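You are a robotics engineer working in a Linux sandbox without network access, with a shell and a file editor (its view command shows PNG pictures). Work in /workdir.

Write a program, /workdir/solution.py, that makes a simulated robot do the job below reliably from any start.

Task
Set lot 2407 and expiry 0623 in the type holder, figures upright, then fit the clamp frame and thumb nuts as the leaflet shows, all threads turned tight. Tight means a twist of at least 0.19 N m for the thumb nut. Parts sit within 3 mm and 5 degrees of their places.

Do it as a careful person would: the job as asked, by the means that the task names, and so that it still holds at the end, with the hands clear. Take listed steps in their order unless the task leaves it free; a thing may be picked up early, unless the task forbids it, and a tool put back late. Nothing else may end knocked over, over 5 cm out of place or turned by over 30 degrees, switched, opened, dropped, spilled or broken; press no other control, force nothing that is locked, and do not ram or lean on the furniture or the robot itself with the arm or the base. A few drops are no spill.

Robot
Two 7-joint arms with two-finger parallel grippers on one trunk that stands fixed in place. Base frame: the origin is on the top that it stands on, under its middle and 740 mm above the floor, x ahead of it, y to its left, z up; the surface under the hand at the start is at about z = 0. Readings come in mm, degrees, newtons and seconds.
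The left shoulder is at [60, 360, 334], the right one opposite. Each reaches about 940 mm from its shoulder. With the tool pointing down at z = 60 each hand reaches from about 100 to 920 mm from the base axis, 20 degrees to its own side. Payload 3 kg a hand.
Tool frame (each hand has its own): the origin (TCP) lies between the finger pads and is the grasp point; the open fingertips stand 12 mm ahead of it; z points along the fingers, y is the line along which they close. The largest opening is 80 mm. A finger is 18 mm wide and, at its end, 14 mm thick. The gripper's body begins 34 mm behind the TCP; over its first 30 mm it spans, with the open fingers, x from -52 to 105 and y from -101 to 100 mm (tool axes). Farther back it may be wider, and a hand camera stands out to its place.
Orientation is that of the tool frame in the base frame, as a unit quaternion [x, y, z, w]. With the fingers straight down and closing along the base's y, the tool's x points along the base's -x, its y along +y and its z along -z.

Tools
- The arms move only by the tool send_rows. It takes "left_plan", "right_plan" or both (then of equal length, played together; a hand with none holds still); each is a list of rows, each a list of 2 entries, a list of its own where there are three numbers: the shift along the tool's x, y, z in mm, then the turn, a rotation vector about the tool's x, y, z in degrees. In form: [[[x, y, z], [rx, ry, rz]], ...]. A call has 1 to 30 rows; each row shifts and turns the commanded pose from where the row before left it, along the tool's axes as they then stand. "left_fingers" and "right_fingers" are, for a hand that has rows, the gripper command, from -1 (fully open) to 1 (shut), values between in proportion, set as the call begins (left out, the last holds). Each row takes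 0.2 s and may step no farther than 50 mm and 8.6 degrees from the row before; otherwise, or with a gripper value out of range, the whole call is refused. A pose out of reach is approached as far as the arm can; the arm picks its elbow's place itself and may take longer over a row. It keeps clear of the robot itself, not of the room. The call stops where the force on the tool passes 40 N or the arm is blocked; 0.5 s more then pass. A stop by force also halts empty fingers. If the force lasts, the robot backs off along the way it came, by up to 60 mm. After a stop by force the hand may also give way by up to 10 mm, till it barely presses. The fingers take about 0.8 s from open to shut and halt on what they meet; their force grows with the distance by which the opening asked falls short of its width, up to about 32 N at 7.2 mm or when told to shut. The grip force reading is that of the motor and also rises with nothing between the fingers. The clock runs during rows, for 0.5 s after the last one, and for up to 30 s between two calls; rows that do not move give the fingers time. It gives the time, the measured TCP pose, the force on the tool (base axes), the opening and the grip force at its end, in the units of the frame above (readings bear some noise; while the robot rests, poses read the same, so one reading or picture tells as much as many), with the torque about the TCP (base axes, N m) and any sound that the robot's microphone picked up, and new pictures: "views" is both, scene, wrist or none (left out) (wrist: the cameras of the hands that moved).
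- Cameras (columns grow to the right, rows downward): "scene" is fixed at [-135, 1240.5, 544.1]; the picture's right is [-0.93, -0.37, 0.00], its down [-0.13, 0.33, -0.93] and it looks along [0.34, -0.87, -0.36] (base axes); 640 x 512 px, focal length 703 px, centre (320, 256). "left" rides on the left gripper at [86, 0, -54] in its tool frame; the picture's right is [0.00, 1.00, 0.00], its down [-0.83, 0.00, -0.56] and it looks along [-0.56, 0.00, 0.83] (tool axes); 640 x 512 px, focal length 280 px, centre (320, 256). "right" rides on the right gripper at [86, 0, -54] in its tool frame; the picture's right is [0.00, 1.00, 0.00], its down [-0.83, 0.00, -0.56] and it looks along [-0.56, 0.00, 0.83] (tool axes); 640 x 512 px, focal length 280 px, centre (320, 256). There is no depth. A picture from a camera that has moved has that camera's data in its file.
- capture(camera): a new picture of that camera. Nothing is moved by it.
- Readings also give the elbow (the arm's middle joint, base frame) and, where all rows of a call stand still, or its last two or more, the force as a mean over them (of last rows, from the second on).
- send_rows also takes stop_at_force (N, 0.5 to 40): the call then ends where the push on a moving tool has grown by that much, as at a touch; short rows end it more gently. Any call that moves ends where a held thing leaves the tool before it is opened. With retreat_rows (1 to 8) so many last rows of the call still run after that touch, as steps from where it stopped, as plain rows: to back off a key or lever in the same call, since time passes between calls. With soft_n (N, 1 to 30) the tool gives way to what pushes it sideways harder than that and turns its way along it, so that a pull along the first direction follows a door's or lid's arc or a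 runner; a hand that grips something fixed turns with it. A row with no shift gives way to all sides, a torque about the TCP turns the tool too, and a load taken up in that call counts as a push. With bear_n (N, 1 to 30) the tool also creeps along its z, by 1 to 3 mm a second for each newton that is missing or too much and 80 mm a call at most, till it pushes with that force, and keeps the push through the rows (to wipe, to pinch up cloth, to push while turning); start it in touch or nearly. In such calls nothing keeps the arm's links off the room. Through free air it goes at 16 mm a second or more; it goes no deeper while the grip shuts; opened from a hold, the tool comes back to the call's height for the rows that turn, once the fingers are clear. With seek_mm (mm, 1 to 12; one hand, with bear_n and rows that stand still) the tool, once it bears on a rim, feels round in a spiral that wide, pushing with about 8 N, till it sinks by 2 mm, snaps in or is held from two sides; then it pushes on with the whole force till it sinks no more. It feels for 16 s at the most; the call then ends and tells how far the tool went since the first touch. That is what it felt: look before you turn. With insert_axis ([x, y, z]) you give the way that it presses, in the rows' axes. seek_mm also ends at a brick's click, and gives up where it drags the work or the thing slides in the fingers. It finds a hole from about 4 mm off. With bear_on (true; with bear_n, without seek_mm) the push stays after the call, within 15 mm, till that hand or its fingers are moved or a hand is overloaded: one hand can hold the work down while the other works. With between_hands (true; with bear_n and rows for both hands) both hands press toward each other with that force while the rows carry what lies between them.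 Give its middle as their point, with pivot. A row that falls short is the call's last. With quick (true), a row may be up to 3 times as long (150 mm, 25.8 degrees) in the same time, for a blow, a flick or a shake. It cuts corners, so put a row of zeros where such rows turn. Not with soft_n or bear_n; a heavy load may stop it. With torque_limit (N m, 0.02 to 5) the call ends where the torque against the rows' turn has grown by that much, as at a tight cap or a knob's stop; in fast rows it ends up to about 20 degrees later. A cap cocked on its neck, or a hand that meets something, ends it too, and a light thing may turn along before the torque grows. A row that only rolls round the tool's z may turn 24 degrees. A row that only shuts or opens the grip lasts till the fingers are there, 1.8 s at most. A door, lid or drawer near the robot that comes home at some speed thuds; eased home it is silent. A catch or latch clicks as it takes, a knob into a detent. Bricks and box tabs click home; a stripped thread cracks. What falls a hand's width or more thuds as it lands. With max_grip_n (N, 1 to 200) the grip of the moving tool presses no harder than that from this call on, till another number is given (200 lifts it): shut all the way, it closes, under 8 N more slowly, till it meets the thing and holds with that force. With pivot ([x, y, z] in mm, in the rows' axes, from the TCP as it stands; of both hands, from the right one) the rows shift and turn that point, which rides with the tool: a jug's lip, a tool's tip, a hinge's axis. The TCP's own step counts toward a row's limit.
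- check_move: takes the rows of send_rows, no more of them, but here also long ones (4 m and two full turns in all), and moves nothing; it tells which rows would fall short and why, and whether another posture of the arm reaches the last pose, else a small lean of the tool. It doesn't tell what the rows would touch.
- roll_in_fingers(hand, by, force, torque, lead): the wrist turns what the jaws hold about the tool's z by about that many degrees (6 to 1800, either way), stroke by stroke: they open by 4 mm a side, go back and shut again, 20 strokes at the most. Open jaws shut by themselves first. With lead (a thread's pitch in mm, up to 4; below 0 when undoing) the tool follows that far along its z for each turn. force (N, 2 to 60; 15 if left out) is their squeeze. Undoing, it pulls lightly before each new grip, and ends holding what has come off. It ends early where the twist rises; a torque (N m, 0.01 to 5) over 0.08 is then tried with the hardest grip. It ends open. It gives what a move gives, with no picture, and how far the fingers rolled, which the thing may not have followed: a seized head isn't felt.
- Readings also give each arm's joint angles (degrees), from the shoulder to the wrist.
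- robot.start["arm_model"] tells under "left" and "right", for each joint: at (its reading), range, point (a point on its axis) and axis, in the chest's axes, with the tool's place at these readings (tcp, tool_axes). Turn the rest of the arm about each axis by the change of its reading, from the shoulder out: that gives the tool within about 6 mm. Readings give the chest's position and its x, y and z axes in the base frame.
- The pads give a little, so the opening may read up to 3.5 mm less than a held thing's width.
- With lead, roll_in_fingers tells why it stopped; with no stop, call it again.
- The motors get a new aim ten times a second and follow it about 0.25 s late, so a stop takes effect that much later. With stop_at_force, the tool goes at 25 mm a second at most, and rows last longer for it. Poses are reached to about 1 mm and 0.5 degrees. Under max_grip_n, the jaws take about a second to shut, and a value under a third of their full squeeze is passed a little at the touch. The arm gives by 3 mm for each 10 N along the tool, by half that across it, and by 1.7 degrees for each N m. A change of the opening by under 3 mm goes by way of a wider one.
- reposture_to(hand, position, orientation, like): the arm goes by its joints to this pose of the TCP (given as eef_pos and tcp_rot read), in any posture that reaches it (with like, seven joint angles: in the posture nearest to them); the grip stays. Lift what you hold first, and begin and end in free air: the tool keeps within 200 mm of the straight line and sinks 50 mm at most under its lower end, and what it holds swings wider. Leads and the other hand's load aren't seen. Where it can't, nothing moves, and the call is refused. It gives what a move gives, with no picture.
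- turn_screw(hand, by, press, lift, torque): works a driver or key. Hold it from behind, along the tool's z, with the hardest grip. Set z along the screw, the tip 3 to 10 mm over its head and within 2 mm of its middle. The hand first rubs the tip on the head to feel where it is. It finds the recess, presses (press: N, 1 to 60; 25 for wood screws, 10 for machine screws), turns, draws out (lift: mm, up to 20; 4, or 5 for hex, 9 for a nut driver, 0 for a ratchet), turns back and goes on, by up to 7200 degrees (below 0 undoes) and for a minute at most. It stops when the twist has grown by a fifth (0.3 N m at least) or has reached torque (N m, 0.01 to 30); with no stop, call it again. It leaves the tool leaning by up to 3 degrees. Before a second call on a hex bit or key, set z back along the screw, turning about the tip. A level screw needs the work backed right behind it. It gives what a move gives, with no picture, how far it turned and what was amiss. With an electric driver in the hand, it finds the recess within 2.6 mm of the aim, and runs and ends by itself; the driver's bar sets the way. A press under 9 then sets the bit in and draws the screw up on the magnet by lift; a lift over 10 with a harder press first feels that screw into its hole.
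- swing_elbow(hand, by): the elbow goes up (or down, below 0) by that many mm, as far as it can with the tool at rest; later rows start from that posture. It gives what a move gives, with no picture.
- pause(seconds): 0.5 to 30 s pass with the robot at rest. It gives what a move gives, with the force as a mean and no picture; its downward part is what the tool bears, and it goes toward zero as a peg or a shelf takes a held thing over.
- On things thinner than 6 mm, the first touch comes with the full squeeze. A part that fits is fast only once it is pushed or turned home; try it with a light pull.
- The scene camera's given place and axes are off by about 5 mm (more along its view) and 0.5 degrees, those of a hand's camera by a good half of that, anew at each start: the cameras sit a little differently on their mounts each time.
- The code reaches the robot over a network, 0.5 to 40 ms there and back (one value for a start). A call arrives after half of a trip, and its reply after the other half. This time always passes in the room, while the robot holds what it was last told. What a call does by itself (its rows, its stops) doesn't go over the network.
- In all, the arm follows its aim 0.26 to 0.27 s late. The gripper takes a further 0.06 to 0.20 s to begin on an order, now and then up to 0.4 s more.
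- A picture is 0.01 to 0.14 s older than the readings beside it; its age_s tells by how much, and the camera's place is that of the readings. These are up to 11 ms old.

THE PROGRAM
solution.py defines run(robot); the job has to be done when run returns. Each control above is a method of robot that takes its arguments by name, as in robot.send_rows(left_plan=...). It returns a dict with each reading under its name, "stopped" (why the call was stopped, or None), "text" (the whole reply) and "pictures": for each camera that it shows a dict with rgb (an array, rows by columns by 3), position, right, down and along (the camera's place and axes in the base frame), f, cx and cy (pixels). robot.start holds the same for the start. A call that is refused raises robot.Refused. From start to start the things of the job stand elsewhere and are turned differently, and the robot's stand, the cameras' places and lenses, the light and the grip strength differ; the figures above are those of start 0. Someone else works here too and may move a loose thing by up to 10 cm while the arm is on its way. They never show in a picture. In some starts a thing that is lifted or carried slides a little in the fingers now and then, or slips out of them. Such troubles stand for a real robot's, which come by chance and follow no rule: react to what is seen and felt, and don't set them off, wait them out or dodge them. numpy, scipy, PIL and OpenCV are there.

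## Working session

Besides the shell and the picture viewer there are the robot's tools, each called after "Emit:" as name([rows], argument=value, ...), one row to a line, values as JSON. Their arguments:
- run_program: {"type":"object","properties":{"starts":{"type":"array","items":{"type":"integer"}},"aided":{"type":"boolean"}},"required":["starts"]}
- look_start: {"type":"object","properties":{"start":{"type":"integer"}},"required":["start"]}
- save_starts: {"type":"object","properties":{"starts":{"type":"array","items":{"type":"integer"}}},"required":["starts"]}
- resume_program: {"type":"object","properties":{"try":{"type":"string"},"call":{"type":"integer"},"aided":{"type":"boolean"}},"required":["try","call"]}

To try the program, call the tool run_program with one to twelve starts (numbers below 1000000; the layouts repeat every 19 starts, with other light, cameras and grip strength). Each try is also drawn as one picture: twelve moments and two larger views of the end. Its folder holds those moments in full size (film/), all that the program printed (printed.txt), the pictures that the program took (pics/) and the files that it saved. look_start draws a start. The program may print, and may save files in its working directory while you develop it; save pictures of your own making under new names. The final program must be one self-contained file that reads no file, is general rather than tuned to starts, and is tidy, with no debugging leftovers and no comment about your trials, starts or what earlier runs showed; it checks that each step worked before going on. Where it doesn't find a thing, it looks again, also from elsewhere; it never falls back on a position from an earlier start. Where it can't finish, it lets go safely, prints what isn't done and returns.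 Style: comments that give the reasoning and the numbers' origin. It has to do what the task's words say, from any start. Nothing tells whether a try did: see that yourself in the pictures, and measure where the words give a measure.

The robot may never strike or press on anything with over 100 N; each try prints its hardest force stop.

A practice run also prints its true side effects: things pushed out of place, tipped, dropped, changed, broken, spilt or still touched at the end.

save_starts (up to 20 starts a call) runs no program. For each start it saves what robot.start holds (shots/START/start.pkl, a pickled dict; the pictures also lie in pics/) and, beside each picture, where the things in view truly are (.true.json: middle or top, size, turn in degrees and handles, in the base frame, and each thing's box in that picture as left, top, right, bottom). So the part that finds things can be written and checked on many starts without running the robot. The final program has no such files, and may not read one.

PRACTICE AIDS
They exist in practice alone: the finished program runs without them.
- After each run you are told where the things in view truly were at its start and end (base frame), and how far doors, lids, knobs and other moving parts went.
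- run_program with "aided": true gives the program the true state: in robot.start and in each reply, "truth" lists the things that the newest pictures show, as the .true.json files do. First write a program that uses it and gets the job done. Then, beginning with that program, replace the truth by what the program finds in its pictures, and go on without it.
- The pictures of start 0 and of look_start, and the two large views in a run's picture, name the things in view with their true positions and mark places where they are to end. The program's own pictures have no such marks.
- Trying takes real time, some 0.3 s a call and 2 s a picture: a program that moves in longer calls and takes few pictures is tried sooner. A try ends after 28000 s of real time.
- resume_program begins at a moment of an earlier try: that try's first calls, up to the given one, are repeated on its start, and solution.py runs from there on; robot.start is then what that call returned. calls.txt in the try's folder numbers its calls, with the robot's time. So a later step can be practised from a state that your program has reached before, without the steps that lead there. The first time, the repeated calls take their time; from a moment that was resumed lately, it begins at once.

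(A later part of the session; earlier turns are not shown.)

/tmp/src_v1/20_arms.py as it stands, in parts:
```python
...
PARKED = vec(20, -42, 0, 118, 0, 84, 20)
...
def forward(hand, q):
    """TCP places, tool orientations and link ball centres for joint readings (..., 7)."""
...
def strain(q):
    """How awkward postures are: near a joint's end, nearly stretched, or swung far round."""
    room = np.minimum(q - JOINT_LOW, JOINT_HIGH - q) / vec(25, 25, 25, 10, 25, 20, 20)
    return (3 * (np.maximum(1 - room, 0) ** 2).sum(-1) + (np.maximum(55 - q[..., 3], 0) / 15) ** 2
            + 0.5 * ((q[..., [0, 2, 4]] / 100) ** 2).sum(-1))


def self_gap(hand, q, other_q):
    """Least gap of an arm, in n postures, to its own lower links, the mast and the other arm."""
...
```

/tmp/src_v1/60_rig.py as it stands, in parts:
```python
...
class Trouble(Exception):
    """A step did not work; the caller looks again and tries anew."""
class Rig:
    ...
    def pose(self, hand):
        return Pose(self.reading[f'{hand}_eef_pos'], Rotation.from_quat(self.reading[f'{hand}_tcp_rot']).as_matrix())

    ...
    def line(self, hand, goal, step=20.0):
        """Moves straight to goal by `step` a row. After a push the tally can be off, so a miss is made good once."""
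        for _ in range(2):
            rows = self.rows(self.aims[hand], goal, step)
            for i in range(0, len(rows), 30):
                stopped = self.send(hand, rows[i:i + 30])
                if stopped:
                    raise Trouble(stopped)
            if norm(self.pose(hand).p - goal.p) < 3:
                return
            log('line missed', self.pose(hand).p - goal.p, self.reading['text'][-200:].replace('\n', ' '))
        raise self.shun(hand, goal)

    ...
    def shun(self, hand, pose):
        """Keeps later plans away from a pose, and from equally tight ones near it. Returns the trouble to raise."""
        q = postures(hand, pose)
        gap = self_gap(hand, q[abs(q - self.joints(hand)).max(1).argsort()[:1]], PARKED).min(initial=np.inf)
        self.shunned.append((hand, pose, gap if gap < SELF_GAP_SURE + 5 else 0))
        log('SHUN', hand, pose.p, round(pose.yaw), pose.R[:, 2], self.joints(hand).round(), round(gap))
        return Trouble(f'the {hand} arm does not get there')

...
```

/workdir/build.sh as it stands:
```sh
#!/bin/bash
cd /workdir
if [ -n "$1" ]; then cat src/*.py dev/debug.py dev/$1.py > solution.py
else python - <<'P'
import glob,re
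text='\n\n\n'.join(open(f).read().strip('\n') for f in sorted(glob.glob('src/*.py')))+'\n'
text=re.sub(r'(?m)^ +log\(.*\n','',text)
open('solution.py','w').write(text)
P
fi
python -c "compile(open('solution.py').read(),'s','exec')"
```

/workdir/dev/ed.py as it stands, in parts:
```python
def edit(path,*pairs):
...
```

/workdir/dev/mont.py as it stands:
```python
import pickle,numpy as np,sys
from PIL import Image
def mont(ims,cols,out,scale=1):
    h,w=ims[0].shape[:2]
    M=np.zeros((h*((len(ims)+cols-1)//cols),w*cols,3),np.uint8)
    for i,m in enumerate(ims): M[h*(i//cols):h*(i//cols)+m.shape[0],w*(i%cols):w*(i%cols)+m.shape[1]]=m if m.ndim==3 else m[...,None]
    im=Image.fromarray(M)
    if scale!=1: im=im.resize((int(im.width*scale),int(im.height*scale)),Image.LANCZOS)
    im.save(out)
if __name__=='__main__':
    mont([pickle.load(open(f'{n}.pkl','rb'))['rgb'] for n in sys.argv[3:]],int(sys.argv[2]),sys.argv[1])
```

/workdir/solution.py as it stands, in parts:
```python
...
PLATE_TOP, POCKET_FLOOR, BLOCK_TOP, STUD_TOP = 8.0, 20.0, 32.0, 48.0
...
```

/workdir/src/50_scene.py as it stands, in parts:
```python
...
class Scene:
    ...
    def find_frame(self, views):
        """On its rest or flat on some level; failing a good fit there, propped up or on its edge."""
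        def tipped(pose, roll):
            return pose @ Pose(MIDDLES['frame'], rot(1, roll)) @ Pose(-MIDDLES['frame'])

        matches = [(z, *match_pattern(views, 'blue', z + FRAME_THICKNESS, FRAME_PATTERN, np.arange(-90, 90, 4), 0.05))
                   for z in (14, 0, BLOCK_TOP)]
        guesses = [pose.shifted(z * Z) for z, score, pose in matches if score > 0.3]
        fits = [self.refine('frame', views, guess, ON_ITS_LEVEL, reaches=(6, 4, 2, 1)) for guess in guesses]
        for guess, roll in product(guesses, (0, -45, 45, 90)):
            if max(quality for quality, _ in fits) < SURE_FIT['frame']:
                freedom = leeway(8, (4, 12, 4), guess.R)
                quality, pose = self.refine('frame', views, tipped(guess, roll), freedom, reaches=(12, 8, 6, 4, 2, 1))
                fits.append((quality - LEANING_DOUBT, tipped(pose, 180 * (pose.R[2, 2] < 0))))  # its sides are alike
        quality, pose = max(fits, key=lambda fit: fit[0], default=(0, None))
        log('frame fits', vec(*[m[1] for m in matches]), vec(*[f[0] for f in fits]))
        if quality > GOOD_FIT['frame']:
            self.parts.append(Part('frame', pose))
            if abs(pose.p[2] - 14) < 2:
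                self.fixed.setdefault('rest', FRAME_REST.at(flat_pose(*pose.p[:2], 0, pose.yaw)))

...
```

```bash
cd /workdir; grep -n "stops so far\|40 N\|force on the tool passed\|too" runs/050_start82/log.txt | grep -v "stop_at_force': 3" | cut -c1-330; sed -n '/^#59[0-9] /,/^#63[0-9] /p' runs/050_start82/log.txt | cut -c1-200 | head -40; grep -l "near the robot's body" runs/04[3-6]*/printed.txt runs/0[23]*/printed.txt
```

```text
166:#466 t1100.7 send_rows {} p [ 330.  -268.7   33. ] F [ 0.8 -0.6 -0.2] T [ 0.03 -0.02  0.  ] gap 0.0 | stopped in row 3 (left hand): the held thing left the tool; C=M
167:TROUBLE stopped in row 3 (left hand): the held thing left the tool; the commanded pose is now the measured one 
286:#607 t1450.3 send_rows {} p [265.1 137.7  67.9] F [-0.1 -0.5 -1. ] T [-0.02 -0.01  0.  ] gap 51.5 | stops so far: 1 stopped in row 1 (left hand): the arm was blocked (arm near the robot's body); C=M
302:#622 t1481.4 send_rows {} p [264.8 138.   68.3] F [ 0.3 -0.1  0. ] T [-0.02  0.02 -0.01] gap 51.5 | stops so far: 2 stopped in row 1 (left hand): the arm was blocked (arm near the robot's body); C=M
372:#693 t1664.0 send_rows {} p [264.5 136.8  68.7] F [0.2 0.9 0.1] T [-0.01  0.01 -0.01] gap 51.4 | stops so far: 3 stopped in row 1 (left hand): the arm was blocked (arm near the robot's body); C=M
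418:line missed [-3.11  0.04  0.5 ]  [-82.9, -408.7, 622.6] left joints allow a turn about the tool's z of: [70.0, -10.0] chest position: [0.0, -0.2, 333.9] chest axes: [[1.0, 0.0, 0.0], [0.0, 1.0, 0.0], [0.0, 0.0, 1.0]] stops so far: 3
#597 photo 64 left t1435.7
in hand frame 0.43 0.77 2 [ 1.08 -0.09  2.12] [-0.    4.13  0.02] 8.3
#600 t1440.8 send_rows {'stop_at_force': 3} p [306.1 128.   21.2] F [-0.2 -0.3 -1.3] T [ 0.   -0.06  0.  ] gap 8.3 | stopped in row 10 (left hand): the force on the tool changed by as much as was aske
#603 photo 65 left t1444.8
confirm frame None 0.45 [0.2  2.18 0.  ] -0.0
== the clamp frame
fit plans 1.4 left [265. 137.   4.] lean 0
REFUSED reposture_to [ -44.   17.   67.  167.  -36.    8. -118.] [-52.  34.  78. 165. -79.  34. -75.] reposture_to was refused: it found no way there; nothing moved
#606 photo 66 left t1449.4
confirm frame None 0.68 [-0.05  1.04  0.  ] 0.6
#607 t1450.3 send_rows {} p [265.1 137.7  67.9] F [-0.1 -0.5 -1. ] T [-0.02 -0.01  0.  ] gap 51.5 | stops so far: 1 stopped in row 1 (left hand): the arm was blocked (arm near the robot's body); C=M
TROUBLE stopped in row 1 (left hand): the arm was blocked (arm near the robot's body); the commanded pose is now the measured one 
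#607 STATE before14 t1450.3
#611 photo 67 right t1460.3
#613 photo 68 right t1464.4
confirm frame None 0.6 [ 0.44 -0.11  0.  ] 0.2
confirm nut None 0.59 [ 0.2  -1.25  0.  ] -0.2
#613 STATE after14 t1464.4
LOOSE [ 55.6 338.1   4. ] -85 [-0.  0.  1.]; TRUE (array([ 55.1, 338. ,   4. ]), 5.0, 180)
== the clamp frame
fit plans 2.4 left [266. 138.   4.] lean 0
REFUSED reposture_to [-28.   8.  52. 142. -42.  53. -42.] [-55.  42.  79. 164. -83.  41. -73.] reposture_to was refused: it found no way there; nothing moved
REFUSED reposture_to [-40.  24.  64. 153. -61.  46. -58.] [-55.  42.  79. 164. -83.  41. -73.] reposture_to was refused: it found no way there; nothing moved
REFUSED reposture_to [-46.  31.  70. 159. -71.  42. -66.] [-55.  42.  79. 164. -83.  41. -73.] reposture_to was refused: it found no way there; nothing moved
#621 photo 69 left t1480.5
confirm frame None 0.69 [-0.24  0.26  0.  ] -0.1
#622 t1481.4 send_rows {} p [264.8 138.   68.3] F [ 0.3 -0.1  0. ] T [-0.02  0.02 -0.01] gap 51.5 | stops so far: 2 stopped in row 1 (left hand): the arm was blocked (arm near the robot's body); C=M
TROUBLE stopped in row 1 (left hand): the arm was blocked (arm near the robot's body); the commanded pose is now the measured one 
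#622 STATE before15 t1481.4
#626 photo 70 right t1491.4
#628 photo 71 right t1495.5
confirm frame None 0.7 [ 0.13 -0.22  0.  ] 0.0
confirm nut None 0.58 [0.12 0.18 0.  ] -0.0
#628 STATE after15 t1495.5
LOOSE [ 55.5 338.1   4. ] -85 [-0.  0.  1.]; TRUE (array([ 55.1, 338. ,   4. ]), 5.0, 180)
== the clamp frame
fit plans 2.4 left [265. 138.   4.] lean 0
REFUSED reposture_to [ 22. -37.  30. 134. -24.  71.   6.] [-55.  42.  79. 164. -84.  42. -73.] reposture_to was refused: it found no way there; nothing moved
REFUSED reposture_to [ -9.   2.  46. 149. -54.  56. -34.] [-55.  42.  79. 164. -84.  42. -73.] reposture_to was refused: it found no way there; nothing moved
REFUSED reposture_to [-30.  21.  61. 157. -68.  47. -54.] [-55.  42.  79. 164. -84.  42. -73.] reposture_to was refused: it found no way there; nothing moved
runs/029_start63/printed.txt
```

```bash
cd /workdir; grep "^#.*send_rows\|^#.*reposture" runs/050_start82/log.txt | grep -v "changed by as much" | cut -c1-300; grep "^#.*send_rows" runs/050_start82/log.txt | grep "changed by as much" | cut -c1-110; cat > /tmp/t.py <<'P'
import sys,time; sys.path.insert(0,'/workdir/dev')
from dv import *
for q in ([-52,34,78,165,-79,34,-75],[-55,42,79,164,-83,41,-73]):
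    q=np.array([q],float); print(forward('left',q)[0],self_gap('left',q,PARKED),strain(q))
P
python /tmp/t.py
```

```text
#466 t1100.7 send_rows {} p [ 330.  -268.7   33. ] F [ 0.8 -0.6 -0.2] T [ 0.03 -0.02  0.  ] gap 0.0 | stopped in row 3 (left hand): the held thing left the tool; C=M
#607 t1450.3 send_rows {} p [265.1 137.7  67.9] F [-0.1 -0.5 -1. ] T [-0.02 -0.01  0.  ] gap 51.5 | stops so far: 1 stopped in row 1 (left hand): the arm was blocked (arm near the robot's body); C=M
#622 t1481.4 send_rows {} p [264.8 138.   68.3] F [ 0.3 -0.1  0. ] T [-0.02  0.02 -0.01] gap 51.5 | stops so far: 2 stopped in row 1 (left hand): the arm was blocked (arm near the robot's body); C=M
#693 t1664.0 send_rows {} p [264.5 136.8  68.7] F [0.2 0.9 0.1] T [-0.01  0.01 -0.01] gap 51.4 | stops so far: 3 stopped in row 1 (left hand): the arm was blocked (arm near the robot's body); C=M
#813 t1968.6 send_rows {'stop_at_force': 3} p [286.9 121.1  14.4] F [-0.8 -0.8 -1. ] T [-0.01  0.06  0.02] gap 8.8 | stops so far: 4, the hardest at 40 N stopped in row 10 (left hand): the force on the tool passed its limit at 40 N (the readings are from after the stop); C=M
#291 t640.4 send_rows {'stop_at_force': 3} p [ 355.  -419.7   14.1] F [-0.1 -0.7 -0.4] T [-0.14 -0.04 -0.02] g
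#333 t743.7 send_rows {'stop_at_force': 3} p [ 383.2 -294.9   22.7] F [0.7 0.2 1.2] T [ 0.1  -0.08  0.07] gap 
#355 t801.3 send_rows {'stop_at_force': 3} p [ 312.6 -347.8   20.8] F [-0.1 -0.2 -0.8] T [-0.09  0.18 -0.01] g
#391 t881.3 send_rows {'stop_at_force': 3} p [225.6 122.3  22.5] F [ 0.4  0.1 -1.9] T [-0.07  0.07  0.  ] gap 
#447 t1033.7 send_rows {'stop_at_force': 3} p [ 316.7 -252.    35. ] F [-0.6 -0.4 -1.8] T [-0.01 -0.01 -0.01] 
#518 t1254.0 send_rows {'stop_at_force': 3} p [302.7 152.9  25.1] F [ 0.4 -0.2 -2.3] T [0.03 0.01 0.03] gap 8.
#559 t1345.4 send_rows {'stop_at_force': 3} p [ 353.2 -263.6   14. ] F [ 0.2 -0.8 -0.2] T [ 0.11  0.01 -0.01] 
#600 t1440.8 send_rows {'stop_at_force': 3} p [306.1 128.   21.2] F [-0.2 -0.3 -1.3] T [ 0.   -0.06  0.  ] gap
#684 t1650.5 send_rows {'stop_at_force': 3} p [292.6 131.4  16.5] F [0.7 0.7 0.4] T [-0.03  0.08 -0.02] gap 8.
#770 t1870.1 send_rows {'stop_at_force': 3} p [ 346.9 -394.5   25.2] F [ 0.1 -0.4  0.4] T [-0.1  -0.04 -0.01] 
[[260.96 137.54  68.47]] [43.57] [0.78]
[[268.57 135.7   70.94]] [48.61] [0.81]
```

```bash
cd /workdir; cat > /tmp/e.py <<'P'
import sys; sys.path.insert(0,'/workdir/dev')
from ed import edit
edit('50_scene.py',("for z in (14, 0, BLOCK_TOP)]","for z in (14, 0, BLOCK_TOP, STUD_TOP)]  # the types that are set stand as high as the studs"))
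edit('60_rig.py',("""                if stopped:
                    raise Trouble(stopped)
            if norm(self.pose(hand).p - goal.p) < 3:""","""                if stopped:
                    raise self.shun(hand, self.pose(hand)) if "robot's body" in stopped else Trouble(stopped)
            if norm(self.pose(hand).p - goal.p) < 3:"""))
P
python /tmp/e.py; diff -r /tmp/src_v1 src
./build.sh frames; cat >> solution.py <<'P'
DROPS=[(39,0,54,0),(-33,0,54,0),(12,0,72,0),(-12,0,72,2),(0,10,72,25),(28,-20,80,5),(-25,0,80,-6)]
STATE='/workdir/runs/031_start64/state_frame.pkl'
P
```

```text
diff -r /tmp/src_v1/50_scene.py src/50_scene.py
98a99,101
>         def tipped(pose, roll):
>             return pose @ Pose(MIDDLES['frame'], rot(1, roll)) @ Pose(-MIDDLES['frame'])
> 
100c103
<                    for z in (14, 0, BLOCK_TOP)]
---
>                    for z in (14, 0, BLOCK_TOP, STUD_TOP)]  # the types that are set stand as high as the studs
105d107
<                 pose = guess @ Pose(MIDDLES['frame'], rot(1, roll)) @ Pose(-MIDDLES['frame'])
107,108c109,110
<                 quality, pose = self.refine('frame', views, pose, freedom, reaches=(12, 8, 6, 4, 2, 1))
<                 fits.append((quality - LEANING_DOUBT, pose))
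---
>                 quality, pose = self.refine('frame', views, tipped(guess, roll), freedom, reaches=(12, 8, 6, 4, 2, 1))
>                 fits.append((quality - LEANING_DOUBT, tipped(pose, 180 * (pose.R[2, 2] < 0))))  # its sides are alike
diff -r /tmp/src_v1/60_rig.py src/60_rig.py
84c84
<                     raise Trouble(stopped)
---
>                     raise self.shun(hand, self.pose(hand)) if "robot's body" in stopped else Trouble(stopped)
diff -r /tmp/src_v1/70_grips.py src/70_grips.py
25c25
<     def __init__(self, tool, centre, width, cost, give=4.5):
---
>     def __init__(self, tool, centre, width, cost, give=4.5, spares=(16, 10, 6)):
29a30
>         self.spares = spares  # how much wider than the part the fingers may come in, best first
67a69,80
> def rail_grips():
>     """Ways to hold the frame by one rail, where there is no room beside it. A finger has 3.8 mm of play in a window."""
>     found = []
>     for x, y, depth in product((-13.4, 13.4), (-60, -40, -22, 22, 40, 60), (6, 4.5, 3)):
>         for yaw, lean, roll in product((-90, 90), (0, -15, 15), (0, -7, 7, -14, 14)):
>             # On a propped frame the hand may stay nearer to level. 14 degrees cost 1 mm of the play, on one side.
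>             pinch = Pose((x - roll / 28, y, FRAME_THICKNESS - depth / 2), rot(1, roll) @ down(yaw, lean))
>             cost = 16 - depth + abs(roll) / 4 + (abs(lean) + abs(y)) / 30  # as dear as a middling rough grip
>             found.append(Grip(pinch @ Pose((0, 0, depth / 2 - FINGERTIP)), pinch.p, 9.0, cost, spares=(4,)))
>     return found
> 
> 
72c85
<         yaws, stations = heading(part.pose.R[:, 1]) + vec(0, 180), range(-120, 121, 20)
---
>         yaws, stations, found = heading(part.pose.R[:, 1]) + vec(0, 180), range(-120, 121, 20), rail_grips()
90a104,110
> 
> 
> def as_it_lay(part):
>     """The way to put a part down without turning it. But a tilted frame falls flat, from anything under 77 degrees."""
>     up = part.pose.R[:, 2]
>     slant, axis = angle_between(up, Z) * (part.kind == 'frame'), unit(np.cross(Z, up))
>     return Rest(part.kind, turn(-slant * axis) @ part.pose.R, min(slant, 72) * axis)
diff -r /tmp/src_v1/80_job.py src/80_job.py
136c136
<                     and self.room_for(tool, grip, room, (16, 10, 6)))
---
>                     and self.room_for(tool, grip, room, grip.spares))
205c205
<                          and self.room_for(tool, grip, room, (16,))
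---
>                          and self.room_for(tool, grip, room, grip.spares[:1])
218,220c218
<         scene, up = self.scene, part.pose.R[:, 2]
<         # A frame on its edge topples beyond 13 degrees.
<         rest = Rest(part.kind, part.pose.R, 18 * np.cross(up, Z) * (part.kind == 'frame'))
---
>         scene, rest = self.scene, as_it_lay(part)
224c222
<                          if grip.shut.at(rest.let_go @ grip.tool).corners()[:, 2].min() > FLOOR_GAP)
---
>                          if self.room_for(rest.let_go @ grip.tool, grip, scene.fixed['table'], grip.spares[:1]))
409,410c407
<             rest = Rest(part.kind, part.pose.R)
<             spots = self.scene.free_spots(part, rig.pose(self.hand).p)
---
>             rest, spots = as_it_lay(part), self.scene.free_spots(part, rig.pose(self.hand).p)
412,413c409
<             goal = place[1] @ rest.pose if place else part.pose
<             self.put_down(goal, goal)
---
>             self.put_down(*((place[1] @ rest.let_go, place[1] @ rest.pose) if place else (part.pose, part.pose)))
```

Emit:
resume_program(try="031_start64", call=228, aided=true)

```text
start 64: the program ran to its end; ended at 977 s after 270 calls; force stops 1, the hardest at 40 N; side effects: none; picture: runs/051_start64/film.png
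truly, at the start (base frame, mm): figure two type middle [363.0, 167.0, 14.0], turned -132.0 degrees; figure zero type middle [457.0, 54.0, 14.0], turned 124.0 degrees; figure seven type middle [395.0, -17.0, 14.0], turned 52.0 degrees; figure zero type middle [538.0, 301.0, 14.0], turned -170.0 degrees; figure six type middle [392.0, 59.0, 14.0], turned -50.0 degrees; figure two type middle [448.0, 307.0, 14.0], turned 176.0 degrees; blue clamp frame middle [299.0, -244.0, 18.0], turned -82.0 degrees; thumb nut middle [380.0, -64.0, 9.0], turned 147.0 degrees; thumb nut middle [409.0, -268.0, 9.0], turned 79.0 degrees; figure one type middle [390.0, 341.0, 22.0], turned -90.0 degrees; figure eight type middle [340.0, 245.0, 22.0], turned -90.0 degrees; type board middle [365.0, 325.0, 7.0], turned -90.0 degrees; figure five type middle [340.0, 341.0, 22.0], turned -90.0 degrees; code leaflet middle [605.0, 48.0, 133.0], turned -91.0 degrees; type brush middle [635.0, 570.0, 17.0], turned -100.0 degrees; frame rest middle [299.0, -244.0, 7.0], turned -82.0 degrees
truly, at the end (base frame, mm): figure two type middle [260.0, 123.0, 34.0], turned -90.0 degrees; figure four type middle [260.0, 103.0, 34.0], turned -90.0 degrees; figure zero type middle [260.0, 84.0, 34.0], turned 90.0 degrees; figure seven type middle [260.0, 66.0, 34.0], turned -90.0 degrees; figure zero type middle [260.0, 35.0, 34.0], turned 90.0 degrees; figure six type middle [260.0, 16.0, 34.0], turned -90.0 degrees; figure two type middle [260.0, -3.0, 34.0], turned -91.0 degrees; figure three type middle [260.0, -23.0, 34.0], turned -90.0 degrees; blue clamp frame middle [260.0, 50.0, 36.0], turned -90.0 degrees; thumb nut middle [380.0, -64.0, 9.0], turned 147.0 degrees; thumb nut middle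 [409.0, -268.0, 9.0], turned 79.0 degrees
undone []
```

```bash
cd /workdir; grep -v "photo\|confirm\|offset\|STATE\|^==\|^fit plans$\|None$\|slipped\|stop_at_force': 3\|REFUSED\|suspect" $(ls -d runs/0* | tail -1)/log.txt | cut -c1-200
```

```text
fit plans 0.5 left [ 299. -244.   18.] lean 0
gripped 35.9 33.7 [-0.23 -0.04 -0.2 ]
DROP (39, 0, 54, 0)
frame fits [0.53 0.92 0.49 0.29] [0.1  0.73 0.17]
LOOSE [66.6  2.1  4. ] 6 [0. 0. 1.]; TRUE (array([66. ,  1.9,  4. ]), -84.0, 0)
move plan frame None [326.61  52.12   4.  ] [0. 0. 1.] (np.float64(4.4), 'left', 36, '', array([400.,  75.,   0.]), [0, 0], 0)
gripped 35.8 34.0 [-0.    0.46 -0.3 ]
in hand frame 0.6 0.64 152 [-0.21 -0.24 -0.27] [-0.    0.01 -0.1 ] 35.8
fit plans 0.2 left [399.  76.   4.] lean 0
gripped 35.4 34.1 [-0.23 -0.36 -0.6 ]
DROP (-33, 0, 54, 0)
frame fits [0.58 0.87 0.4  0.28] [0.12 0.74 0.1 ]
LOOSE [-78.7   0.6   4. ] -3 [0. 0. 1.]; TRUE (array([-79. ,   0.9,   4. ]), -93.0, 180)
move plan frame None [181.24  50.7    4.  ] [0. 0. 1.] (np.float64(11.4), 'left', 9, '', array([400.,  75.,   0.]), [0, 0], 0)
gripped 8.5 33.8 [-0.   -0.24 -0.2 ]
in hand frame 0.67 0.67 2 [-0.54 -0.01  0.01] [-0.01  0.01  0.02] 8.2
fit plans 0.2 left [398.  77.   4.] lean 0
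gripped 35.7 33.7 [ 0.41 -0.15 -0.2 ]
DROP (12, 0, 72, 0)
frame fits [0.63 0.75 0.44 0.28] [0.24 0.45 0.09 0.68]
LOOSE [45.7  0.7  8.1] 1 [ 0.23 -0.    0.97]; TRUE (array([45. ,  0.9,  8. ]), -89.0, 167)
move plan frame None [305.68  50.74   8.1 ] [ 0.23 -0.    0.97] (np.float64(13.4), 'left', 9, '', array([400.,  75.,   0.]), [6, 6], 13)
gripped 8.7 33.8 [ 0.3   0.54 -0.99]
in hand frame 0.71 0.71 2 [-0.89 -0.09  1.13] [-0.    0.    0.03] 8.6
fit plans 0.3 left [399.  75.   4.] lean 0
gripped 35.6 33.9 [ 0.23  0.57 -0.3 ]
DROP (-12, 0, 72, 2)
frame fits [0.58 0.82 0.42 0.3 ] [0.08 0.77 0.1 ]
LOOSE [-67.2  -0.3   4. ] -0 [0. 0. 1.]; TRUE (array([-67. ,  -0.1,   4. ]), -90.0, 0)
move plan frame None [192.8   49.74   4.  ] [0. 0. 1.] (np.float64(11.3), 'left', 9, '', array([400.,  75.,   0.]), [0, 0], 0)
gripped 8.4 33.9 [ 0.2  -0.17 -0.4 ]
in hand frame 0.67 0.67 2 [-0.28 -0.06 -0.24] [-0.01  0.   -0.04] 8.4
fit plans 0.2 left [402.  77.   4.] lean 0
gripped 35.6 34.1 [-0.56  0.21 -0.5 ]
DROP (0, 10, 72, 25)
frame fits [0.48 0.38 0.53 0.87] [0.13 0.22 0.08 0.63 0.11 0.13 0.22 0.31 0.16 0.15 0.16 0.05 0.73]
LOOSE [-0.8 10.  51.6] 25 [-0.01 -0.    1.  ]; TRUE (array([-1. ,  9.9, 52. ]), -65.0, 0)
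fit plans 0.5 left [259.  60.  52.] lean 0
gripped 35.7 33.7 [ 0.11  0.07 -0.52]
   drawn None [ 0.02  0.33 19.52]
DROP (28, -20, 80, 5)
frame fits [0.63 0.74 0.45 0.28] [0.25 0.47 0.06 0.67]
LOOSE [ 42.1 -15.8   8.7] -1 [ 0.26 -0.01  0.97]; TRUE (array([ 42. , -15.1,   9. ]), -90.0, 15)
move plan frame None [302.06  34.3    8.72] [ 0.26 -0.01  0.97] (np.float64(14.0), 'left', 9, '', array([400.,  60.,   0.]), [15, 15], 15)
gripped 8.5 33.6 [-0.17 -0.4  -0.21]
in hand frame 0.56 0.56 152 [ 0.86  0.02 -0.27] [-0. -0.  0.] 8.5
fit plans 0.3 left [401.  60.   4.] lean 0
gripped 35.4 34.1 [ 0.02 -0.35 -0.4 ]
DROP (-25, 0, 80, -6)
frame fits [0.6  0.85 0.38 0.28] [0.07 0.73 0.07]
LOOSE [-78.5   3.7   4. ] -3 [0. 0. 1.]; TRUE (array([-78. ,   3.9,   4. ]), -93.0, 180)
move plan frame None [181.46  53.79   4.  ] [0. 0. 1.] (np.float64(11.4), 'left', 9, '', array([400.,  90.,   0.]), [0, 0], 0)
gripped 8.4 33.9 [-0.1  -0.43 -0.1 ]
in hand frame 0.67 0.67 2 [-0.93 -0.01  0.05] [-0.01  0.01  0.01] 8.3
fit plans 0.2 left [398.  91.   4.] lean 0
gripped 35.7 34.0 [ 0.46 -0.26 -0.2 ]
in hand frame 0.64 0.64 152 [ 0.09 -0.22 -0.14] [-0.   -0.05 -0.09] 35.7
#422 t969.4 send_rows {'seek_mm': 2.5, 'bear_n': 8, 'insert_axis': [-0.0008935606339404376, 1.1536032950618443e-05, 0.9999996007080767]} p [260.3  50.8  45.7] F [0.2 1.7 1.6] T [ 0.12 -0.07 -0.03] gap
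sits frame None 0.87 [0.4  0.15 0.55] [-0.07 -0.07 -0.12] 0.7
ENDED []
UNDONE []
cpu 137.780925746
```

```bash
cd /workdir; grep "passed its limit" runs/051_start64/log.txt | cut -c1-260; ./build.sh; cp solution.py /tmp/final_v2.py; awk 'length>120' solution.py; grep -n "log(\|pickle\|open(\|truth" solution.py; python -m pyflakes solution.py 2>/dev/null; wc -l solution.py
```

```text
#406 t930.4 send_rows {'stop_at_force': 3} p [423.  100.6  14.3] F [ 0.5 -0.6 -0.2] T [ 0.07 -0.06  0.02] gap 8.4 | stops so far: 1, the hardest at 40 N stopped in row 10 (left hand): the force on the tool passed its limit at 40 N (the readings are from after 
387:            slope_down, slope_right = np.gradient(np.log(rgb.mean(2) + 0.1))
956:        dx, dy = np.gradient(np.log(grey + 0.1))
2476 solution.py
```

Emit:
run_program(starts=[121,122,123,124,125,126,127,128,129,139])

```text
start 121: the program ran to its end; ended at 1013 s after 445 calls; force stops 0; side effects: none; picture: runs/052_start121/film.png
truly, at the start (base frame, mm): figure two type middle [363.0, 167.0, 14.0], turned -132.0 degrees; figure four type middle [165.0, 259.0, 14.0], turned -89.0 degrees; figure zero type middle [457.0, 54.0, 14.0], turned 124.0 degrees; figure seven type middle [395.0, -17.0, 14.0], turned 52.0 degrees; figure zero type middle [538.0, 301.0, 14.0], turned -170.0 degrees; figure six type middle [392.0, 59.0, 14.0], turned -50.0 degrees; figure two type middle [448.0, 307.0, 14.0], turned 176.0 degrees; figure three type middle [127.0, 1.0, 14.0], turned 43.0 degrees; blue clamp frame middle [299.0, -244.0, 18.0], turned -82.0 degrees; thumb nut middle [380.0, -64.0, 9.0], turned 147.0 degrees; thumb nut middle [409.0, -268.0, 9.0], turned 79.0 degrees; code leaflet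 middle [605.0, 48.0, 133.0], turned -91.0 degrees; figure one type middle [390.0, 341.0, 22.0], turned -90.0 degrees; figure eight type middle [340.0, 245.0, 22.0], turned -90.0 degrees; type board middle [365.0, 325.0, 7.0], turned -90.0 degrees; figure five type middle [340.0, 341.0, 22.0], turned -90.0 degrees
truly, at the end (base frame, mm): figure two type middle [260.0, 122.0, 34.0], turned -90.0 degrees; figure four type middle [260.0, 103.0, 34.0], turned -90.0 degrees; figure zero type middle [260.0, 34.0, 34.0], turned 90.0 degrees; figure seven type middle [260.0, 66.0, 34.0], turned -90.0 degrees; figure zero type middle [260.0, 84.0, 34.0], turned 91.0 degrees; figure six type middle [260.0, 15.0, 34.0], turned -90.0 degrees; figure two type middle [260.0, -3.0, 34.0], turned -90.0 degrees; figure three type middle [260.0, -23.0, 34.0], turned -90.0 degrees; blue clamp frame middle [260.0, 49.0, 36.0], turned -90.0 degrees; thumb nut middle [260.0, 168.0, 49.0], turned 25.0 degrees; thumb nut middle [260.0, -68.0, 49.0], turned 79.0 degrees
figure 0 in pocket 3: the type has slipped
figure 0 in pocket 5: the type has slipped
The code is set, the frame is on and both nuts are tight.

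start 122: the program ran to its end; ended at 931 s after 395 calls; force stops 0; side effects: none; picture: runs/052_start122/film.png
truly, at the start (base frame, mm): figure two type middle [505.0, 336.0, 14.0], turned -27.0 degrees; figure four type middle [464.0, 330.0, 14.0], turned 65.0 degrees; figure zero type middle [221.0, 265.0, 14.0], turned 90.0 degrees; figure seven type middle [328.0, 120.0, 14.0], turned 92.0 degrees; figure zero type middle [161.0, 252.0, 14.0], turned -87.0 degrees; figure six type middle [266.0, 234.0, 14.0], turned -59.0 degrees; figure two type middle [419.0, 125.0, 14.0], turned 48.0 degrees; figure three type middle [404.0, 178.0, 14.0], turned 96.0 degrees; blue clamp frame middle [373.0, -205.0, 18.0], turned -97.0 degrees; thumb nut middle [337.0, 66.0, 9.0], turned -32.0 degrees; thumb nut middle [278.0, -123.0, 9.0], turned 127.0 degrees; code leaflet middle [576.0, 71.0, 133.0], turned -88.0 degrees; figure one type middle [390.0, 341.0, 22.0], turned -90.0 degrees; figure five type middle [340.0, 341.0, 22.0], turned -90.0 degrees; type board middle [365.0, 325.0, 7.0], turned -90.0 degrees; figure eight type middle [340.0, 245.0, 22.0], turned -90.0 degrees
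truly, at the end (base frame, mm): figure two type middle [260.0, -3.0, 34.0], turned -90.0 degrees; figure four type middle [260.0, 104.0, 34.0], turned -90.0 degrees; figure zero type middle [260.0, 85.0, 34.0], turned -90.0 degrees; figure seven type middle [260.0, 66.0, 34.0], turned -90.0 degrees; figure zero type middle [260.0, 34.0, 34.0], turned -90.0 degrees; figure six type middle [260.0, 16.0, 34.0], turned -90.0 degrees; figure two type middle [260.0, 122.0, 34.0], turned -90.0 degrees; figure three type middle [260.0, -22.0, 34.0], turned -90.0 degrees; blue clamp frame middle [260.0, 50.0, 36.0], turned -90.0 degrees; thumb nut middle [260.0, 168.0, 49.0], turned 176.0 degrees; thumb nut middle [260.0, -68.0, 49.0], turned 148.0 degrees
figure 0 in pocket 5: stopped in row 6 (right hand): the held thing left the tool; the commanded pose is now the measured one
The code is set, the frame is on and both nuts are tight.

start 123: the program ran to its end; ended at 926 s after 389 calls; force stops 0; side effects: none; picture: runs/052_start123/film.png
truly, at the start (base frame, mm): figure two type middle [362.0, -70.0, 14.0], turned 17.0 degrees; figure four type middle [182.0, 129.0, 14.0], turned -86.0 degrees; figure zero type middle [207.0, 311.0, 14.0], turned -164.0 degrees; figure seven type middle [362.0, 44.0, 14.0], turned -50.0 degrees; figure zero type middle [398.0, 388.0, 14.0], turned 178.0 degrees; figure six type middle [380.0, 97.0, 14.0], turned 8.0 degrees; figure two type middle [447.0, 110.0, 14.0], turned -123.0 degrees; figure three type middle [543.0, 126.0, 14.0], turned -136.0 degrees; blue clamp frame middle [384.0, -239.0, 18.0], turned -78.0 degrees; thumb nut middle [423.0, 60.0, 9.0], turned -140.0 degrees; thumb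 nut middle [242.0, -288.0, 9.0], turned -50.0 degrees; code leaflet middle [587.0, -162.0, 133.0], turned -92.0 degrees; figure one type middle [390.0, 241.0, 22.0], turned -90.0 degrees; figure five type middle [340.0, 241.0, 22.0], turned -90.0 degrees; type board middle [365.0, 225.0, 7.0], turned -90.0 degrees; frame rest middle [384.0, -239.0, 7.0], turned -78.0 degrees
truly, at the end (base frame, mm): figure two type middle [260.0, -104.0, 34.0], turned -90.0 degrees; figure four type middle [260.0, 3.0, 34.0], turned -90.0 degrees; figure zero type middle [260.0, -66.0, 34.0], turned -90.0 degrees; figure seven type middle [260.0, -35.0, 34.0], turned -90.0 degrees; figure zero type middle [260.0, -16.0, 34.0], turned 90.0 degrees; figure six type middle [260.0, -85.0, 34.0], turned -90.0 degrees; figure two type middle [260.0, 23.0, 34.0], turned -90.0 degrees; figure three type middle [260.0, -123.0, 34.0], turned -90.0 degrees; blue clamp frame middle [260.0, -50.0, 36.0], turned -90.0 degrees; thumb nut middle [260.0, 68.0, 49.0], turned 126.0 degrees; thumb nut middle [260.0, -168.0, 49.0], turned -50.0 degrees
figure 2 in pocket 1: stopped in row 6 (left hand): the held thing left the tool; the commanded pose is now the measured one
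The code is set, the frame is on and both nuts are tight.

start 124: the program ran to its end; ended at 1322 s after 596 calls; force stops 0; side effects: none; picture: runs/052_start124/film.png
truly, at the start (base frame, mm): figure two type middle [199.0, 208.0, 14.0], turned 46.0 degrees; figure four type middle [363.0, 7.0, 14.0], turned -150.0 degrees; figure zero type middle [307.0, 30.0, 7.0], turned 25.0 degrees; figure seven type middle [452.0, 36.0, 14.0], turned 54.0 degrees; figure zero type middle [362.0, 81.0, 14.0], turned -177.0 degrees; figure two type middle [329.0, 360.0, 14.0], turned -167.0 degrees; figure three type middle [481.0, 236.0, 14.0], turned -98.0 degrees; blue clamp frame middle [348.0, -353.0, 18.0], turned -117.0 degrees; thumb nut middle [385.0, -131.0, 9.0], turned 129.0 degrees; code leaflet middle [594.0, -79.0, 133.0], turned -92.0 degrees; type brush middle [635.0, 470.0, 17.0], turned -100.0 degrees; frame rest middle [348.0, -353.0, 7.0], turned -117.0 degrees; figure one type middle [390.0, 241.0, 22.0], turned -90.0 degrees; figure five type middle [340.0, 241.0, 22.0], turned -90.0 degrees; type board middle [365.0, 225.0, 7.0], turned -90.0 degrees; figure eight type middle [340.0, 145.0, 22.0], turned -90.0 degrees
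truly, at the end (base frame, mm): figure zero type middle [260.0, -66.0, 34.0], turned 90.0 degrees; figure six type middle [260.0, -85.0, 34.0], turned -91.0 degrees; figure two type middle [260.0, -104.0, 34.0], turned -90.0 degrees; figure three type middle [260.0, -123.0, 34.0], turned -90.0 degrees; blue clamp frame middle [260.0, -51.0, 36.0], turned -90.0 degrees; thumb nut middle [260.0, -168.0, 49.0], turned 120.0 degrees; thumb nut middle [260.0, 68.0, 49.0], turned -118.0 degrees
figure 2 in pocket 1: the type has slipped
figure 2 in pocket 7: stopped in row 7 (right hand): the held thing left the tool; the commanded pose is now the measured one
figure 2 in pocket 7: stopped (left hand): the held thing left the tool; the commanded pose is now the measured one
The code is set, the frame is on and both nuts are tight.

start 125: the program ran to its end; ended at 1004 s after 431 calls; force stops 0; side effects: none; picture: runs/052_start125/film.png
truly, at the start (base frame, mm): figure two type middle [190.0, 146.0, 7.0], turned -38.0 degrees; figure four type middle [185.0, 317.0, 14.0], turned -175.0 degrees; figure zero type middle [377.0, 289.0, 14.0], turned -17.0 degrees; figure seven type middle [406.0, 168.0, 14.0], turned -110.0 degrees; figure zero type middle [452.0, 152.0, 14.0], turned 15.0 degrees; figure six type middle [268.0, 469.0, 14.0], turned -60.0 degrees; figure two type middle [365.0, 113.0, 14.0], turned -80.0 degrees; figure three type middle [166.0, 230.0, 14.0], turned 88.0 degrees; blue clamp frame middle [353.0, -50.0, 18.0], turned -119.0 degrees; thumb nut middle [134.0, -221.0, 9.0], turned -161.0 degrees; figure one type middle [390.0, 441.0, 22.0], turned -90.0 degrees; code leaflet middle [599.0, 271.0, 133.0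], turned -94.0 degrees; figure five type middle [340.0, 441.0, 22.0], turned -90.0 degrees; type board middle [365.0, 425.0, 7.0], turned -90.0 degrees; figure eight type middle [340.0, 345.0, 22.0], turned -90.0 degrees; frame rest middle [353.0, -50.0, 7.0], turned -119.0 degrees
truly, at the end (base frame, mm): figure two type middle [260.0, 97.0, 34.0], turned -90.0 degrees; figure four type middle [260.0, 204.0, 34.0], turned -90.0 degrees; figure zero type middle [260.0, 184.0, 34.0], turned -89.0 degrees; figure seven type middle [260.0, 165.0, 34.0], turned -90.0 degrees; figure zero type middle [260.0, 134.0, 34.0], turned 90.0 degrees; figure six type middle [260.0, 115.0, 34.0], turned -90.0 degrees; figure two type middle [260.0, 222.0, 34.0], turned -90.0 degrees; figure three type middle [260.0, 78.0, 34.0], turned -90.0 degrees; blue clamp frame middle [260.0, 151.0, 36.0], turned -90.0 degrees; thumb nut middle [260.0, 268.0, 49.0], turned 155.0 degrees; thumb nut middle [260.0, 32.0, 49.0], turned 135.0 degrees
figure 4 in pocket 2: stopped in row 6 (right hand): the held thing left the tool; the commanded pose is now the measured one
figure 2 in pocket 7: stopped (right hand): the held thing left the tool; the commanded pose is now the measured one
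the thumb nut at the LOT end: the fingers did not close on the nut as they should
The code is set, the frame is on and both nuts are tight.

start 126: the program ran to its end; ended at 1039 s after 458 calls; force stops 0; side effects: none; picture: runs/052_start126/film.png
truly, at the start (base frame, mm): figure two type middle [433.0, 88.0, 14.0], turned -171.0 degrees; figure four type middle [340.0, 509.0, 14.0], turned -19.0 degrees; figure zero type middle [338.0, 200.0, 14.0], turned 4.0 degrees; figure seven type middle [168.0, 313.0, 14.0], turned 148.0 degrees; figure zero type middle [202.0, 236.0, 14.0], turned -109.0 degrees; figure six type middle [256.0, 349.0, 14.0], turned -81.0 degrees; figure two type middle [307.0, 141.0, 7.0], turned -138.0 degrees; figure three type middle [438.0, 186.0, 14.0], turned 129.0 degrees; blue clamp frame middle [334.0, -192.0, 18.0], turned -74.0 degrees; thumb nut middle [300.0, -21.0, 9.0], turned 125.0 degrees; code leaflet middle [584.0, 16.0, 133.0], turned -92.0 degrees; figure one type middle [390.0, 341.0, 22.0], turned -90.0 degrees; type board middle [365.0, 325.0, 7.0], turned -90.0 degrees; figure five type middle [340.0, 341.0, 22.0], turned -90.0 degrees; figure eight type middle [340.0, 245.0, 22.0], turned -90.0 degrees; type brush middle [635.0, 570.0, 17.0], turned -100.0 degrees
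truly, at the end (base frame, mm): figure two type middle [260.0, 122.0, 34.0], turned -90.0 degrees; figure four type middle [260.0, 104.0, 34.0], turned -90.0 degrees; figure zero type middle [260.0, 85.0, 34.0], turned -90.0 degrees; figure seven type middle [260.0, 66.0, 34.0], turned -90.0 degrees; figure zero type middle [260.0, 35.0, 34.0], turned -90.0 degrees; figure six type middle [260.0, 15.0, 34.0], turned -90.0 degrees; figure two type middle [260.0, -4.0, 34.0], turned -90.0 degrees; figure three type middle [260.0, -22.0, 34.0], turned -90.0 degrees; blue clamp frame middle [260.0, 49.0, 36.0], turned -90.0 degrees; thumb nut middle [260.0, -68.0, 49.0], turned 64.0 degrees; thumb nut middle [260.0, 168.0, 49.0], turned -160.0 degrees
The code is set, the frame is on and both nuts are tight.

start 127: the program ran to its end; ended at 1072 s after 474 calls; force stops 0; side effects: none; picture: runs/052_start127/film.png
truly, at the start (base frame, mm): figure two type middle [383.0, 156.0, 14.0], turned -108.0 degrees; figure four type middle [350.0, 15.0, 14.0], turned 97.0 degrees; figure zero type middle [458.0, 281.0, 14.0], turned -34.0 degrees; figure seven type middle [187.0, 323.0, 14.0], turned -140.0 degrees; figure zero type middle [168.0, 191.0, 10.0], turned 41.0 degrees; figure six type middle [217.0, 269.0, 7.0], turned 64.0 degrees; figure two type middle [323.0, -112.0, 14.0], turned 98.0 degrees; figure three type middle [323.0, 119.0, 14.0], turned -52.0 degrees; blue clamp frame middle [326.0, -293.0, 18.0], turned -95.0 degrees; thumb nut middle [301.0, 10.0, 9.0], turned -79.0 degrees; figure one type middle [340.0, 291.0, 22.0], turned -90.0 degrees; code leaflet middle [545.0, 0.0, 133.0], turned -94.0 degrees; type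 board middle [315.0, 275.0, 7.0], turned -90.0 degrees; figure five type middle [290.0, 291.0, 22.0], turned -90.0 degrees; type brush middle [585.0, 520.0, 17.0], turned -100.0 degrees; figure eight type middle [290.0, 195.0, 22.0], turned -90.0 degrees
truly, at the end (base frame, mm): figure two type middle [210.0, -53.0, 34.0], turned -90.0 degrees; figure four type middle [210.0, 53.0, 34.0], turned -90.0 degrees; figure zero type middle [210.0, 35.0, 34.0], turned 90.0 degrees; figure seven type middle [210.0, 15.0, 34.0], turned -90.0 degrees; figure zero type middle [210.0, -16.0, 34.0], turned 90.0 degrees; figure six type middle [210.0, -35.0, 34.0], turned -90.0 degrees; figure two type middle [210.0, 73.0, 34.0], turned -90.0 degrees; figure three type middle [210.0, -73.0, 34.0], turned -90.0 degrees; blue clamp frame middle [210.0, -1.0, 36.0], turned -90.0 degrees; thumb nut middle [210.0, 118.0, 49.0], turned 7.0 degrees; thumb nut middle [210.0, -118.0, 49.0], turned 2.0 degrees
figure 0 in pocket 5: the type is not as it was put down
The code is set, the frame is on and both nuts are tight.

start 128: the program ran to its end; ended at 987 s after 413 calls; force stops 0; side effects: none; picture: runs/052_start128/film.png
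truly, at the start (base frame, mm): figure two type middle [410.0, -111.0, 14.0], turned 15.0 degrees; figure four type middle [348.0, 27.0, 14.0], turned -87.0 degrees; figure zero type middle [470.0, 310.0, 14.0], turned 119.0 degrees; figure seven type middle [550.0, 205.0, 14.0], turned -67.0 degrees; figure zero type middle [266.0, 229.0, 14.0], turned 30.0 degrees; figure six type middle [396.0, -24.0, 14.0], turned 179.0 degrees; figure two type middle [173.0, 64.0, 14.0], turned -9.0 degrees; figure three type middle [453.0, 45.0, 14.0], turned 164.0 degrees; blue clamp frame middle [423.0, -296.0, 18.0], turned -90.0 degrees; thumb nut middle [257.0, -300.0, 9.0], turned 106.0 degrees; thumb nut middle [347.0, -245.0, 9.0], turned 163.0 degrees; code leaflet middle [590.0, -93.0, 133.0], turned -93.0 degrees; frame rest middle [423.0, -296.0, 7.0], turned -90.0 degrees; figure one type middle [390.0, 241.0, 22.0], turned -90.0 degrees; type board middle [365.0, 225.0, 7.0], turned -90.0 degrees; figure five type middle [340.0, 241.0, 22.0], turned -90.0 degrees
truly, at the end (base frame, mm): figure two type middle [260.0, 22.0, 34.0], turned -90.0 degrees; figure four type middle [260.0, 4.0, 34.0], turned -90.0 degrees; figure zero type middle [260.0, -16.0, 34.0], turned 90.0 degrees; figure seven type middle [260.0, -35.0, 34.0], turned -90.0 degrees; figure zero type middle [260.0, -66.0, 34.0], turned 90.0 degrees; figure six type middle [260.0, -85.0, 34.0], turned -90.0 degrees; figure two type middle [260.0, -104.0, 34.0], turned -90.0 degrees; figure three type middle [260.0, -122.0, 34.0], turned -90.0 degrees; blue clamp frame middle [260.0, -51.0, 36.0], turned -90.0 degrees; thumb nut middle [260.0, -168.0, 49.0], turned 132.0 degrees; thumb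 nut middle [260.0, 68.0, 49.0], turned -81.0 degrees
figure 7 in pocket 4: the type has slipped
figure 0 in pocket 5: stopped in row 6 (right hand): the held thing left the tool; the commanded pose is now the measured one
figure 0 in pocket 5: stopped in row 7 (right hand): the held thing left the tool; the commanded pose is now the measured one
The code is set, the frame is on and both nuts are tight.

start 129: the program ran to its end; ended at 968 s after 410 calls; force stops 0; side effects: none; picture: runs/052_start129/film.png
truly, at the start (base frame, mm): figure two type middle [263.0, 264.0, 14.0], turned -91.0 degrees; figure four type middle [229.0, 172.0, 22.0], turned -21.0 degrees; figure zero type middle [522.0, 338.0, 14.0], turned 75.0 degrees; figure seven type middle [425.0, 78.0, 14.0], turned 132.0 degrees; figure zero type middle [447.0, 271.0, 14.0], turned -23.0 degrees; figure two type middle [104.0, 203.0, 14.0], turned 15.0 degrees; figure three type middle [237.0, 322.0, 14.0], turned -29.0 degrees; blue clamp frame middle [289.0, -262.0, 18.0], turned -102.0 degrees; thumb nut middle [308.0, 0.0, 9.0], turned -47.0 degrees; thumb nut middle [377.0, 0.0, 9.0], turned -27.0 degrees; code leaflet middle [588.0, 29.0, 133.0], turned -85.0 degrees; figure one type middle [390.0, 341.0, 22.0], turned -90.0 degrees; figure five type middle [340.0, 341.0, 22.0], turned -90.0 degrees; type board middle [365.0, 325.0, 7.0], turned -90.0 degrees; figure eight type middle [340.0, 245.0, 22.0], turned -90.0 degrees; type brush middle [635.0, 570.0, 17.0], turned -100.0 degrees
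truly, at the end (base frame, mm): figure two type middle [260.0, 122.0, 34.0], turned -90.0 degrees; figure four type middle [260.0, 103.0, 34.0], turned -90.0 degrees; figure zero type middle [260.0, 34.0, 34.0], turned -90.0 degrees; figure seven type middle [260.0, 66.0, 34.0], turned -90.0 degrees; figure zero type middle [260.0, 84.0, 34.0], turned 90.0 degrees; figure six type middle [260.0, 16.0, 34.0], turned -90.0 degrees; figure two type middle [260.0, -4.0, 34.0], turned -90.0 degrees; figure three type middle [260.0, -23.0, 34.0], turned -90.0 degrees; blue clamp frame middle [260.0, 49.0, 36.0], turned -90.0 degrees; thumb nut middle [260.0, -68.0, 49.0], turned -81.0 degrees; thumb nut middle [260.0, 168.0, 49.0], turned 89.0 degrees
figure 2 in pocket 7: stopped in row 6 (right hand): the held thing left the tool; the commanded pose is now the measured one
The code is set, the frame is on and both nuts are tight.

start 139: the program ran to its end; ended at 1170 s after 522 calls; force stops 0; side effects: none; picture: runs/052_start139/film.png
truly, at the start (base frame, mm): figure two type middle [280.0, 229.0, 14.0], turned -52.0 degrees; figure four type middle [329.0, 176.0, 14.0], turned -134.0 degrees; figure zero type middle [394.0, -270.0, 14.0], turned -35.0 degrees; figure seven type middle [329.0, -325.0, 14.0], turned 113.0 degrees; figure zero type middle [305.0, -189.0, 14.0], turned 8.0 degrees; figure six type middle [267.0, -60.0, 7.0], turned -33.0 degrees; figure two type middle [126.0, 193.0, 14.0], turned 177.0 degrees; figure three type middle [263.0, -157.0, 14.0], turned -39.0 degrees; blue clamp frame middle [283.0, -498.0, 18.0], turned -71.0 degrees; thumb nut middle [128.0, -258.0, 9.0], turned -4.0 degrees; thumb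 nut middle [284.0, -250.0, 9.0], turned -102.0 degrees; code leaflet middle [545.0, -175.0, 133.0], turned -91.0 degrees; figure one type middle [364.0, -5.0, 22.0], turned -85.0 degrees; type board middle [340.0, -23.0, 7.0], turned -85.0 degrees; figure five type middle [314.0, -9.0, 22.0], turned -85.0 degrees; figure eight type middle [322.0, -105.0, 22.0], turned -85.0 degrees
truly, at the end (base frame, mm): figure two type middle [210.0, -128.0, 34.0], turned -90.0 degrees; figure four type middle [210.0, -146.0, 34.0], turned -90.0 degrees; figure zero type middle [210.0, -216.0, 34.0], turned -90.0 degrees; figure seven type middle [210.0, -184.0, 34.0], turned -90.0 degrees; figure zero type middle [210.0, -166.0, 34.0], turned 90.0 degrees; figure six type middle [210.0, -235.0, 34.0], turned -90.0 degrees; figure two type middle [210.0, -254.0, 34.0], turned -90.0 degrees; figure three type middle [210.0, -272.0, 34.0], turned -90.0 degrees; blue clamp frame middle [210.0, -201.0, 36.0], turned 90.0 degrees; thumb nut middle [210.0, -82.0, 49.0], turned 176.0 degrees; thumb nut middle [210.0, -318.0, 49.0], turned -101.0 degrees
The code is set, the frame is on and both nuts are tight.
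```

```bash
cd /workdir; cat dev/ends.py; python dev/ends.py 052_start121 052_start122 052_start123 052_start124 052_start125 052_start126 052_start127 052_start128 052_start129 052_start139; ls runs/052_start124/pics | tail -14
```

```text
"""ends.py RUN... : the last nut-check picture of each try, cropped to the holder"""
import sys,glob,json,cv2,numpy as np
tiles=[]
for run in sys.argv[1:]:
    fs=sorted(f for f in glob.glob(f'/workdir/runs/{run}/pics/*.png') if 'scene' not in f)
    best=None
    for f in fs[-4:]:
        im=cv2.imread(f); b,g,r=cv2.split(im.astype(int)); brass=((r-b)>35); blue=(b-r)>70
        if best is None or brass.sum()>best[0]*0.8: best=(brass.sum(),f,im,brass)
    _,f,im,brass=best; ys,xs=np.nonzero(brass); cx,cy=int(np.median(xs)),int(np.median(ys))
    t=cv2.getRectSubPix(im,(400,300),(float(np.clip(cx,200,440)),float(np.clip(cy,150,362))))
    cv2.putText(t,run[4:]+' '+f.split('/')[-1],(4,14),0,0.5,(0,0,255),1); tiles.append(t)
while len(tiles)%4: tiles.append(0*tiles[0])
cv2.imwrite('/tmp/a.png',np.vstack([np.hstack(tiles[i:i+4]) for i in range(0,len(tiles),4)]))
521_left.json
521_left.png
524_left.json
524_left.png
533_left.json
533_left.png
586_left.json
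586_left.png
589_left.json
589_left.png
598_left.json
598_left.png
650_left.json
650_left.png
```

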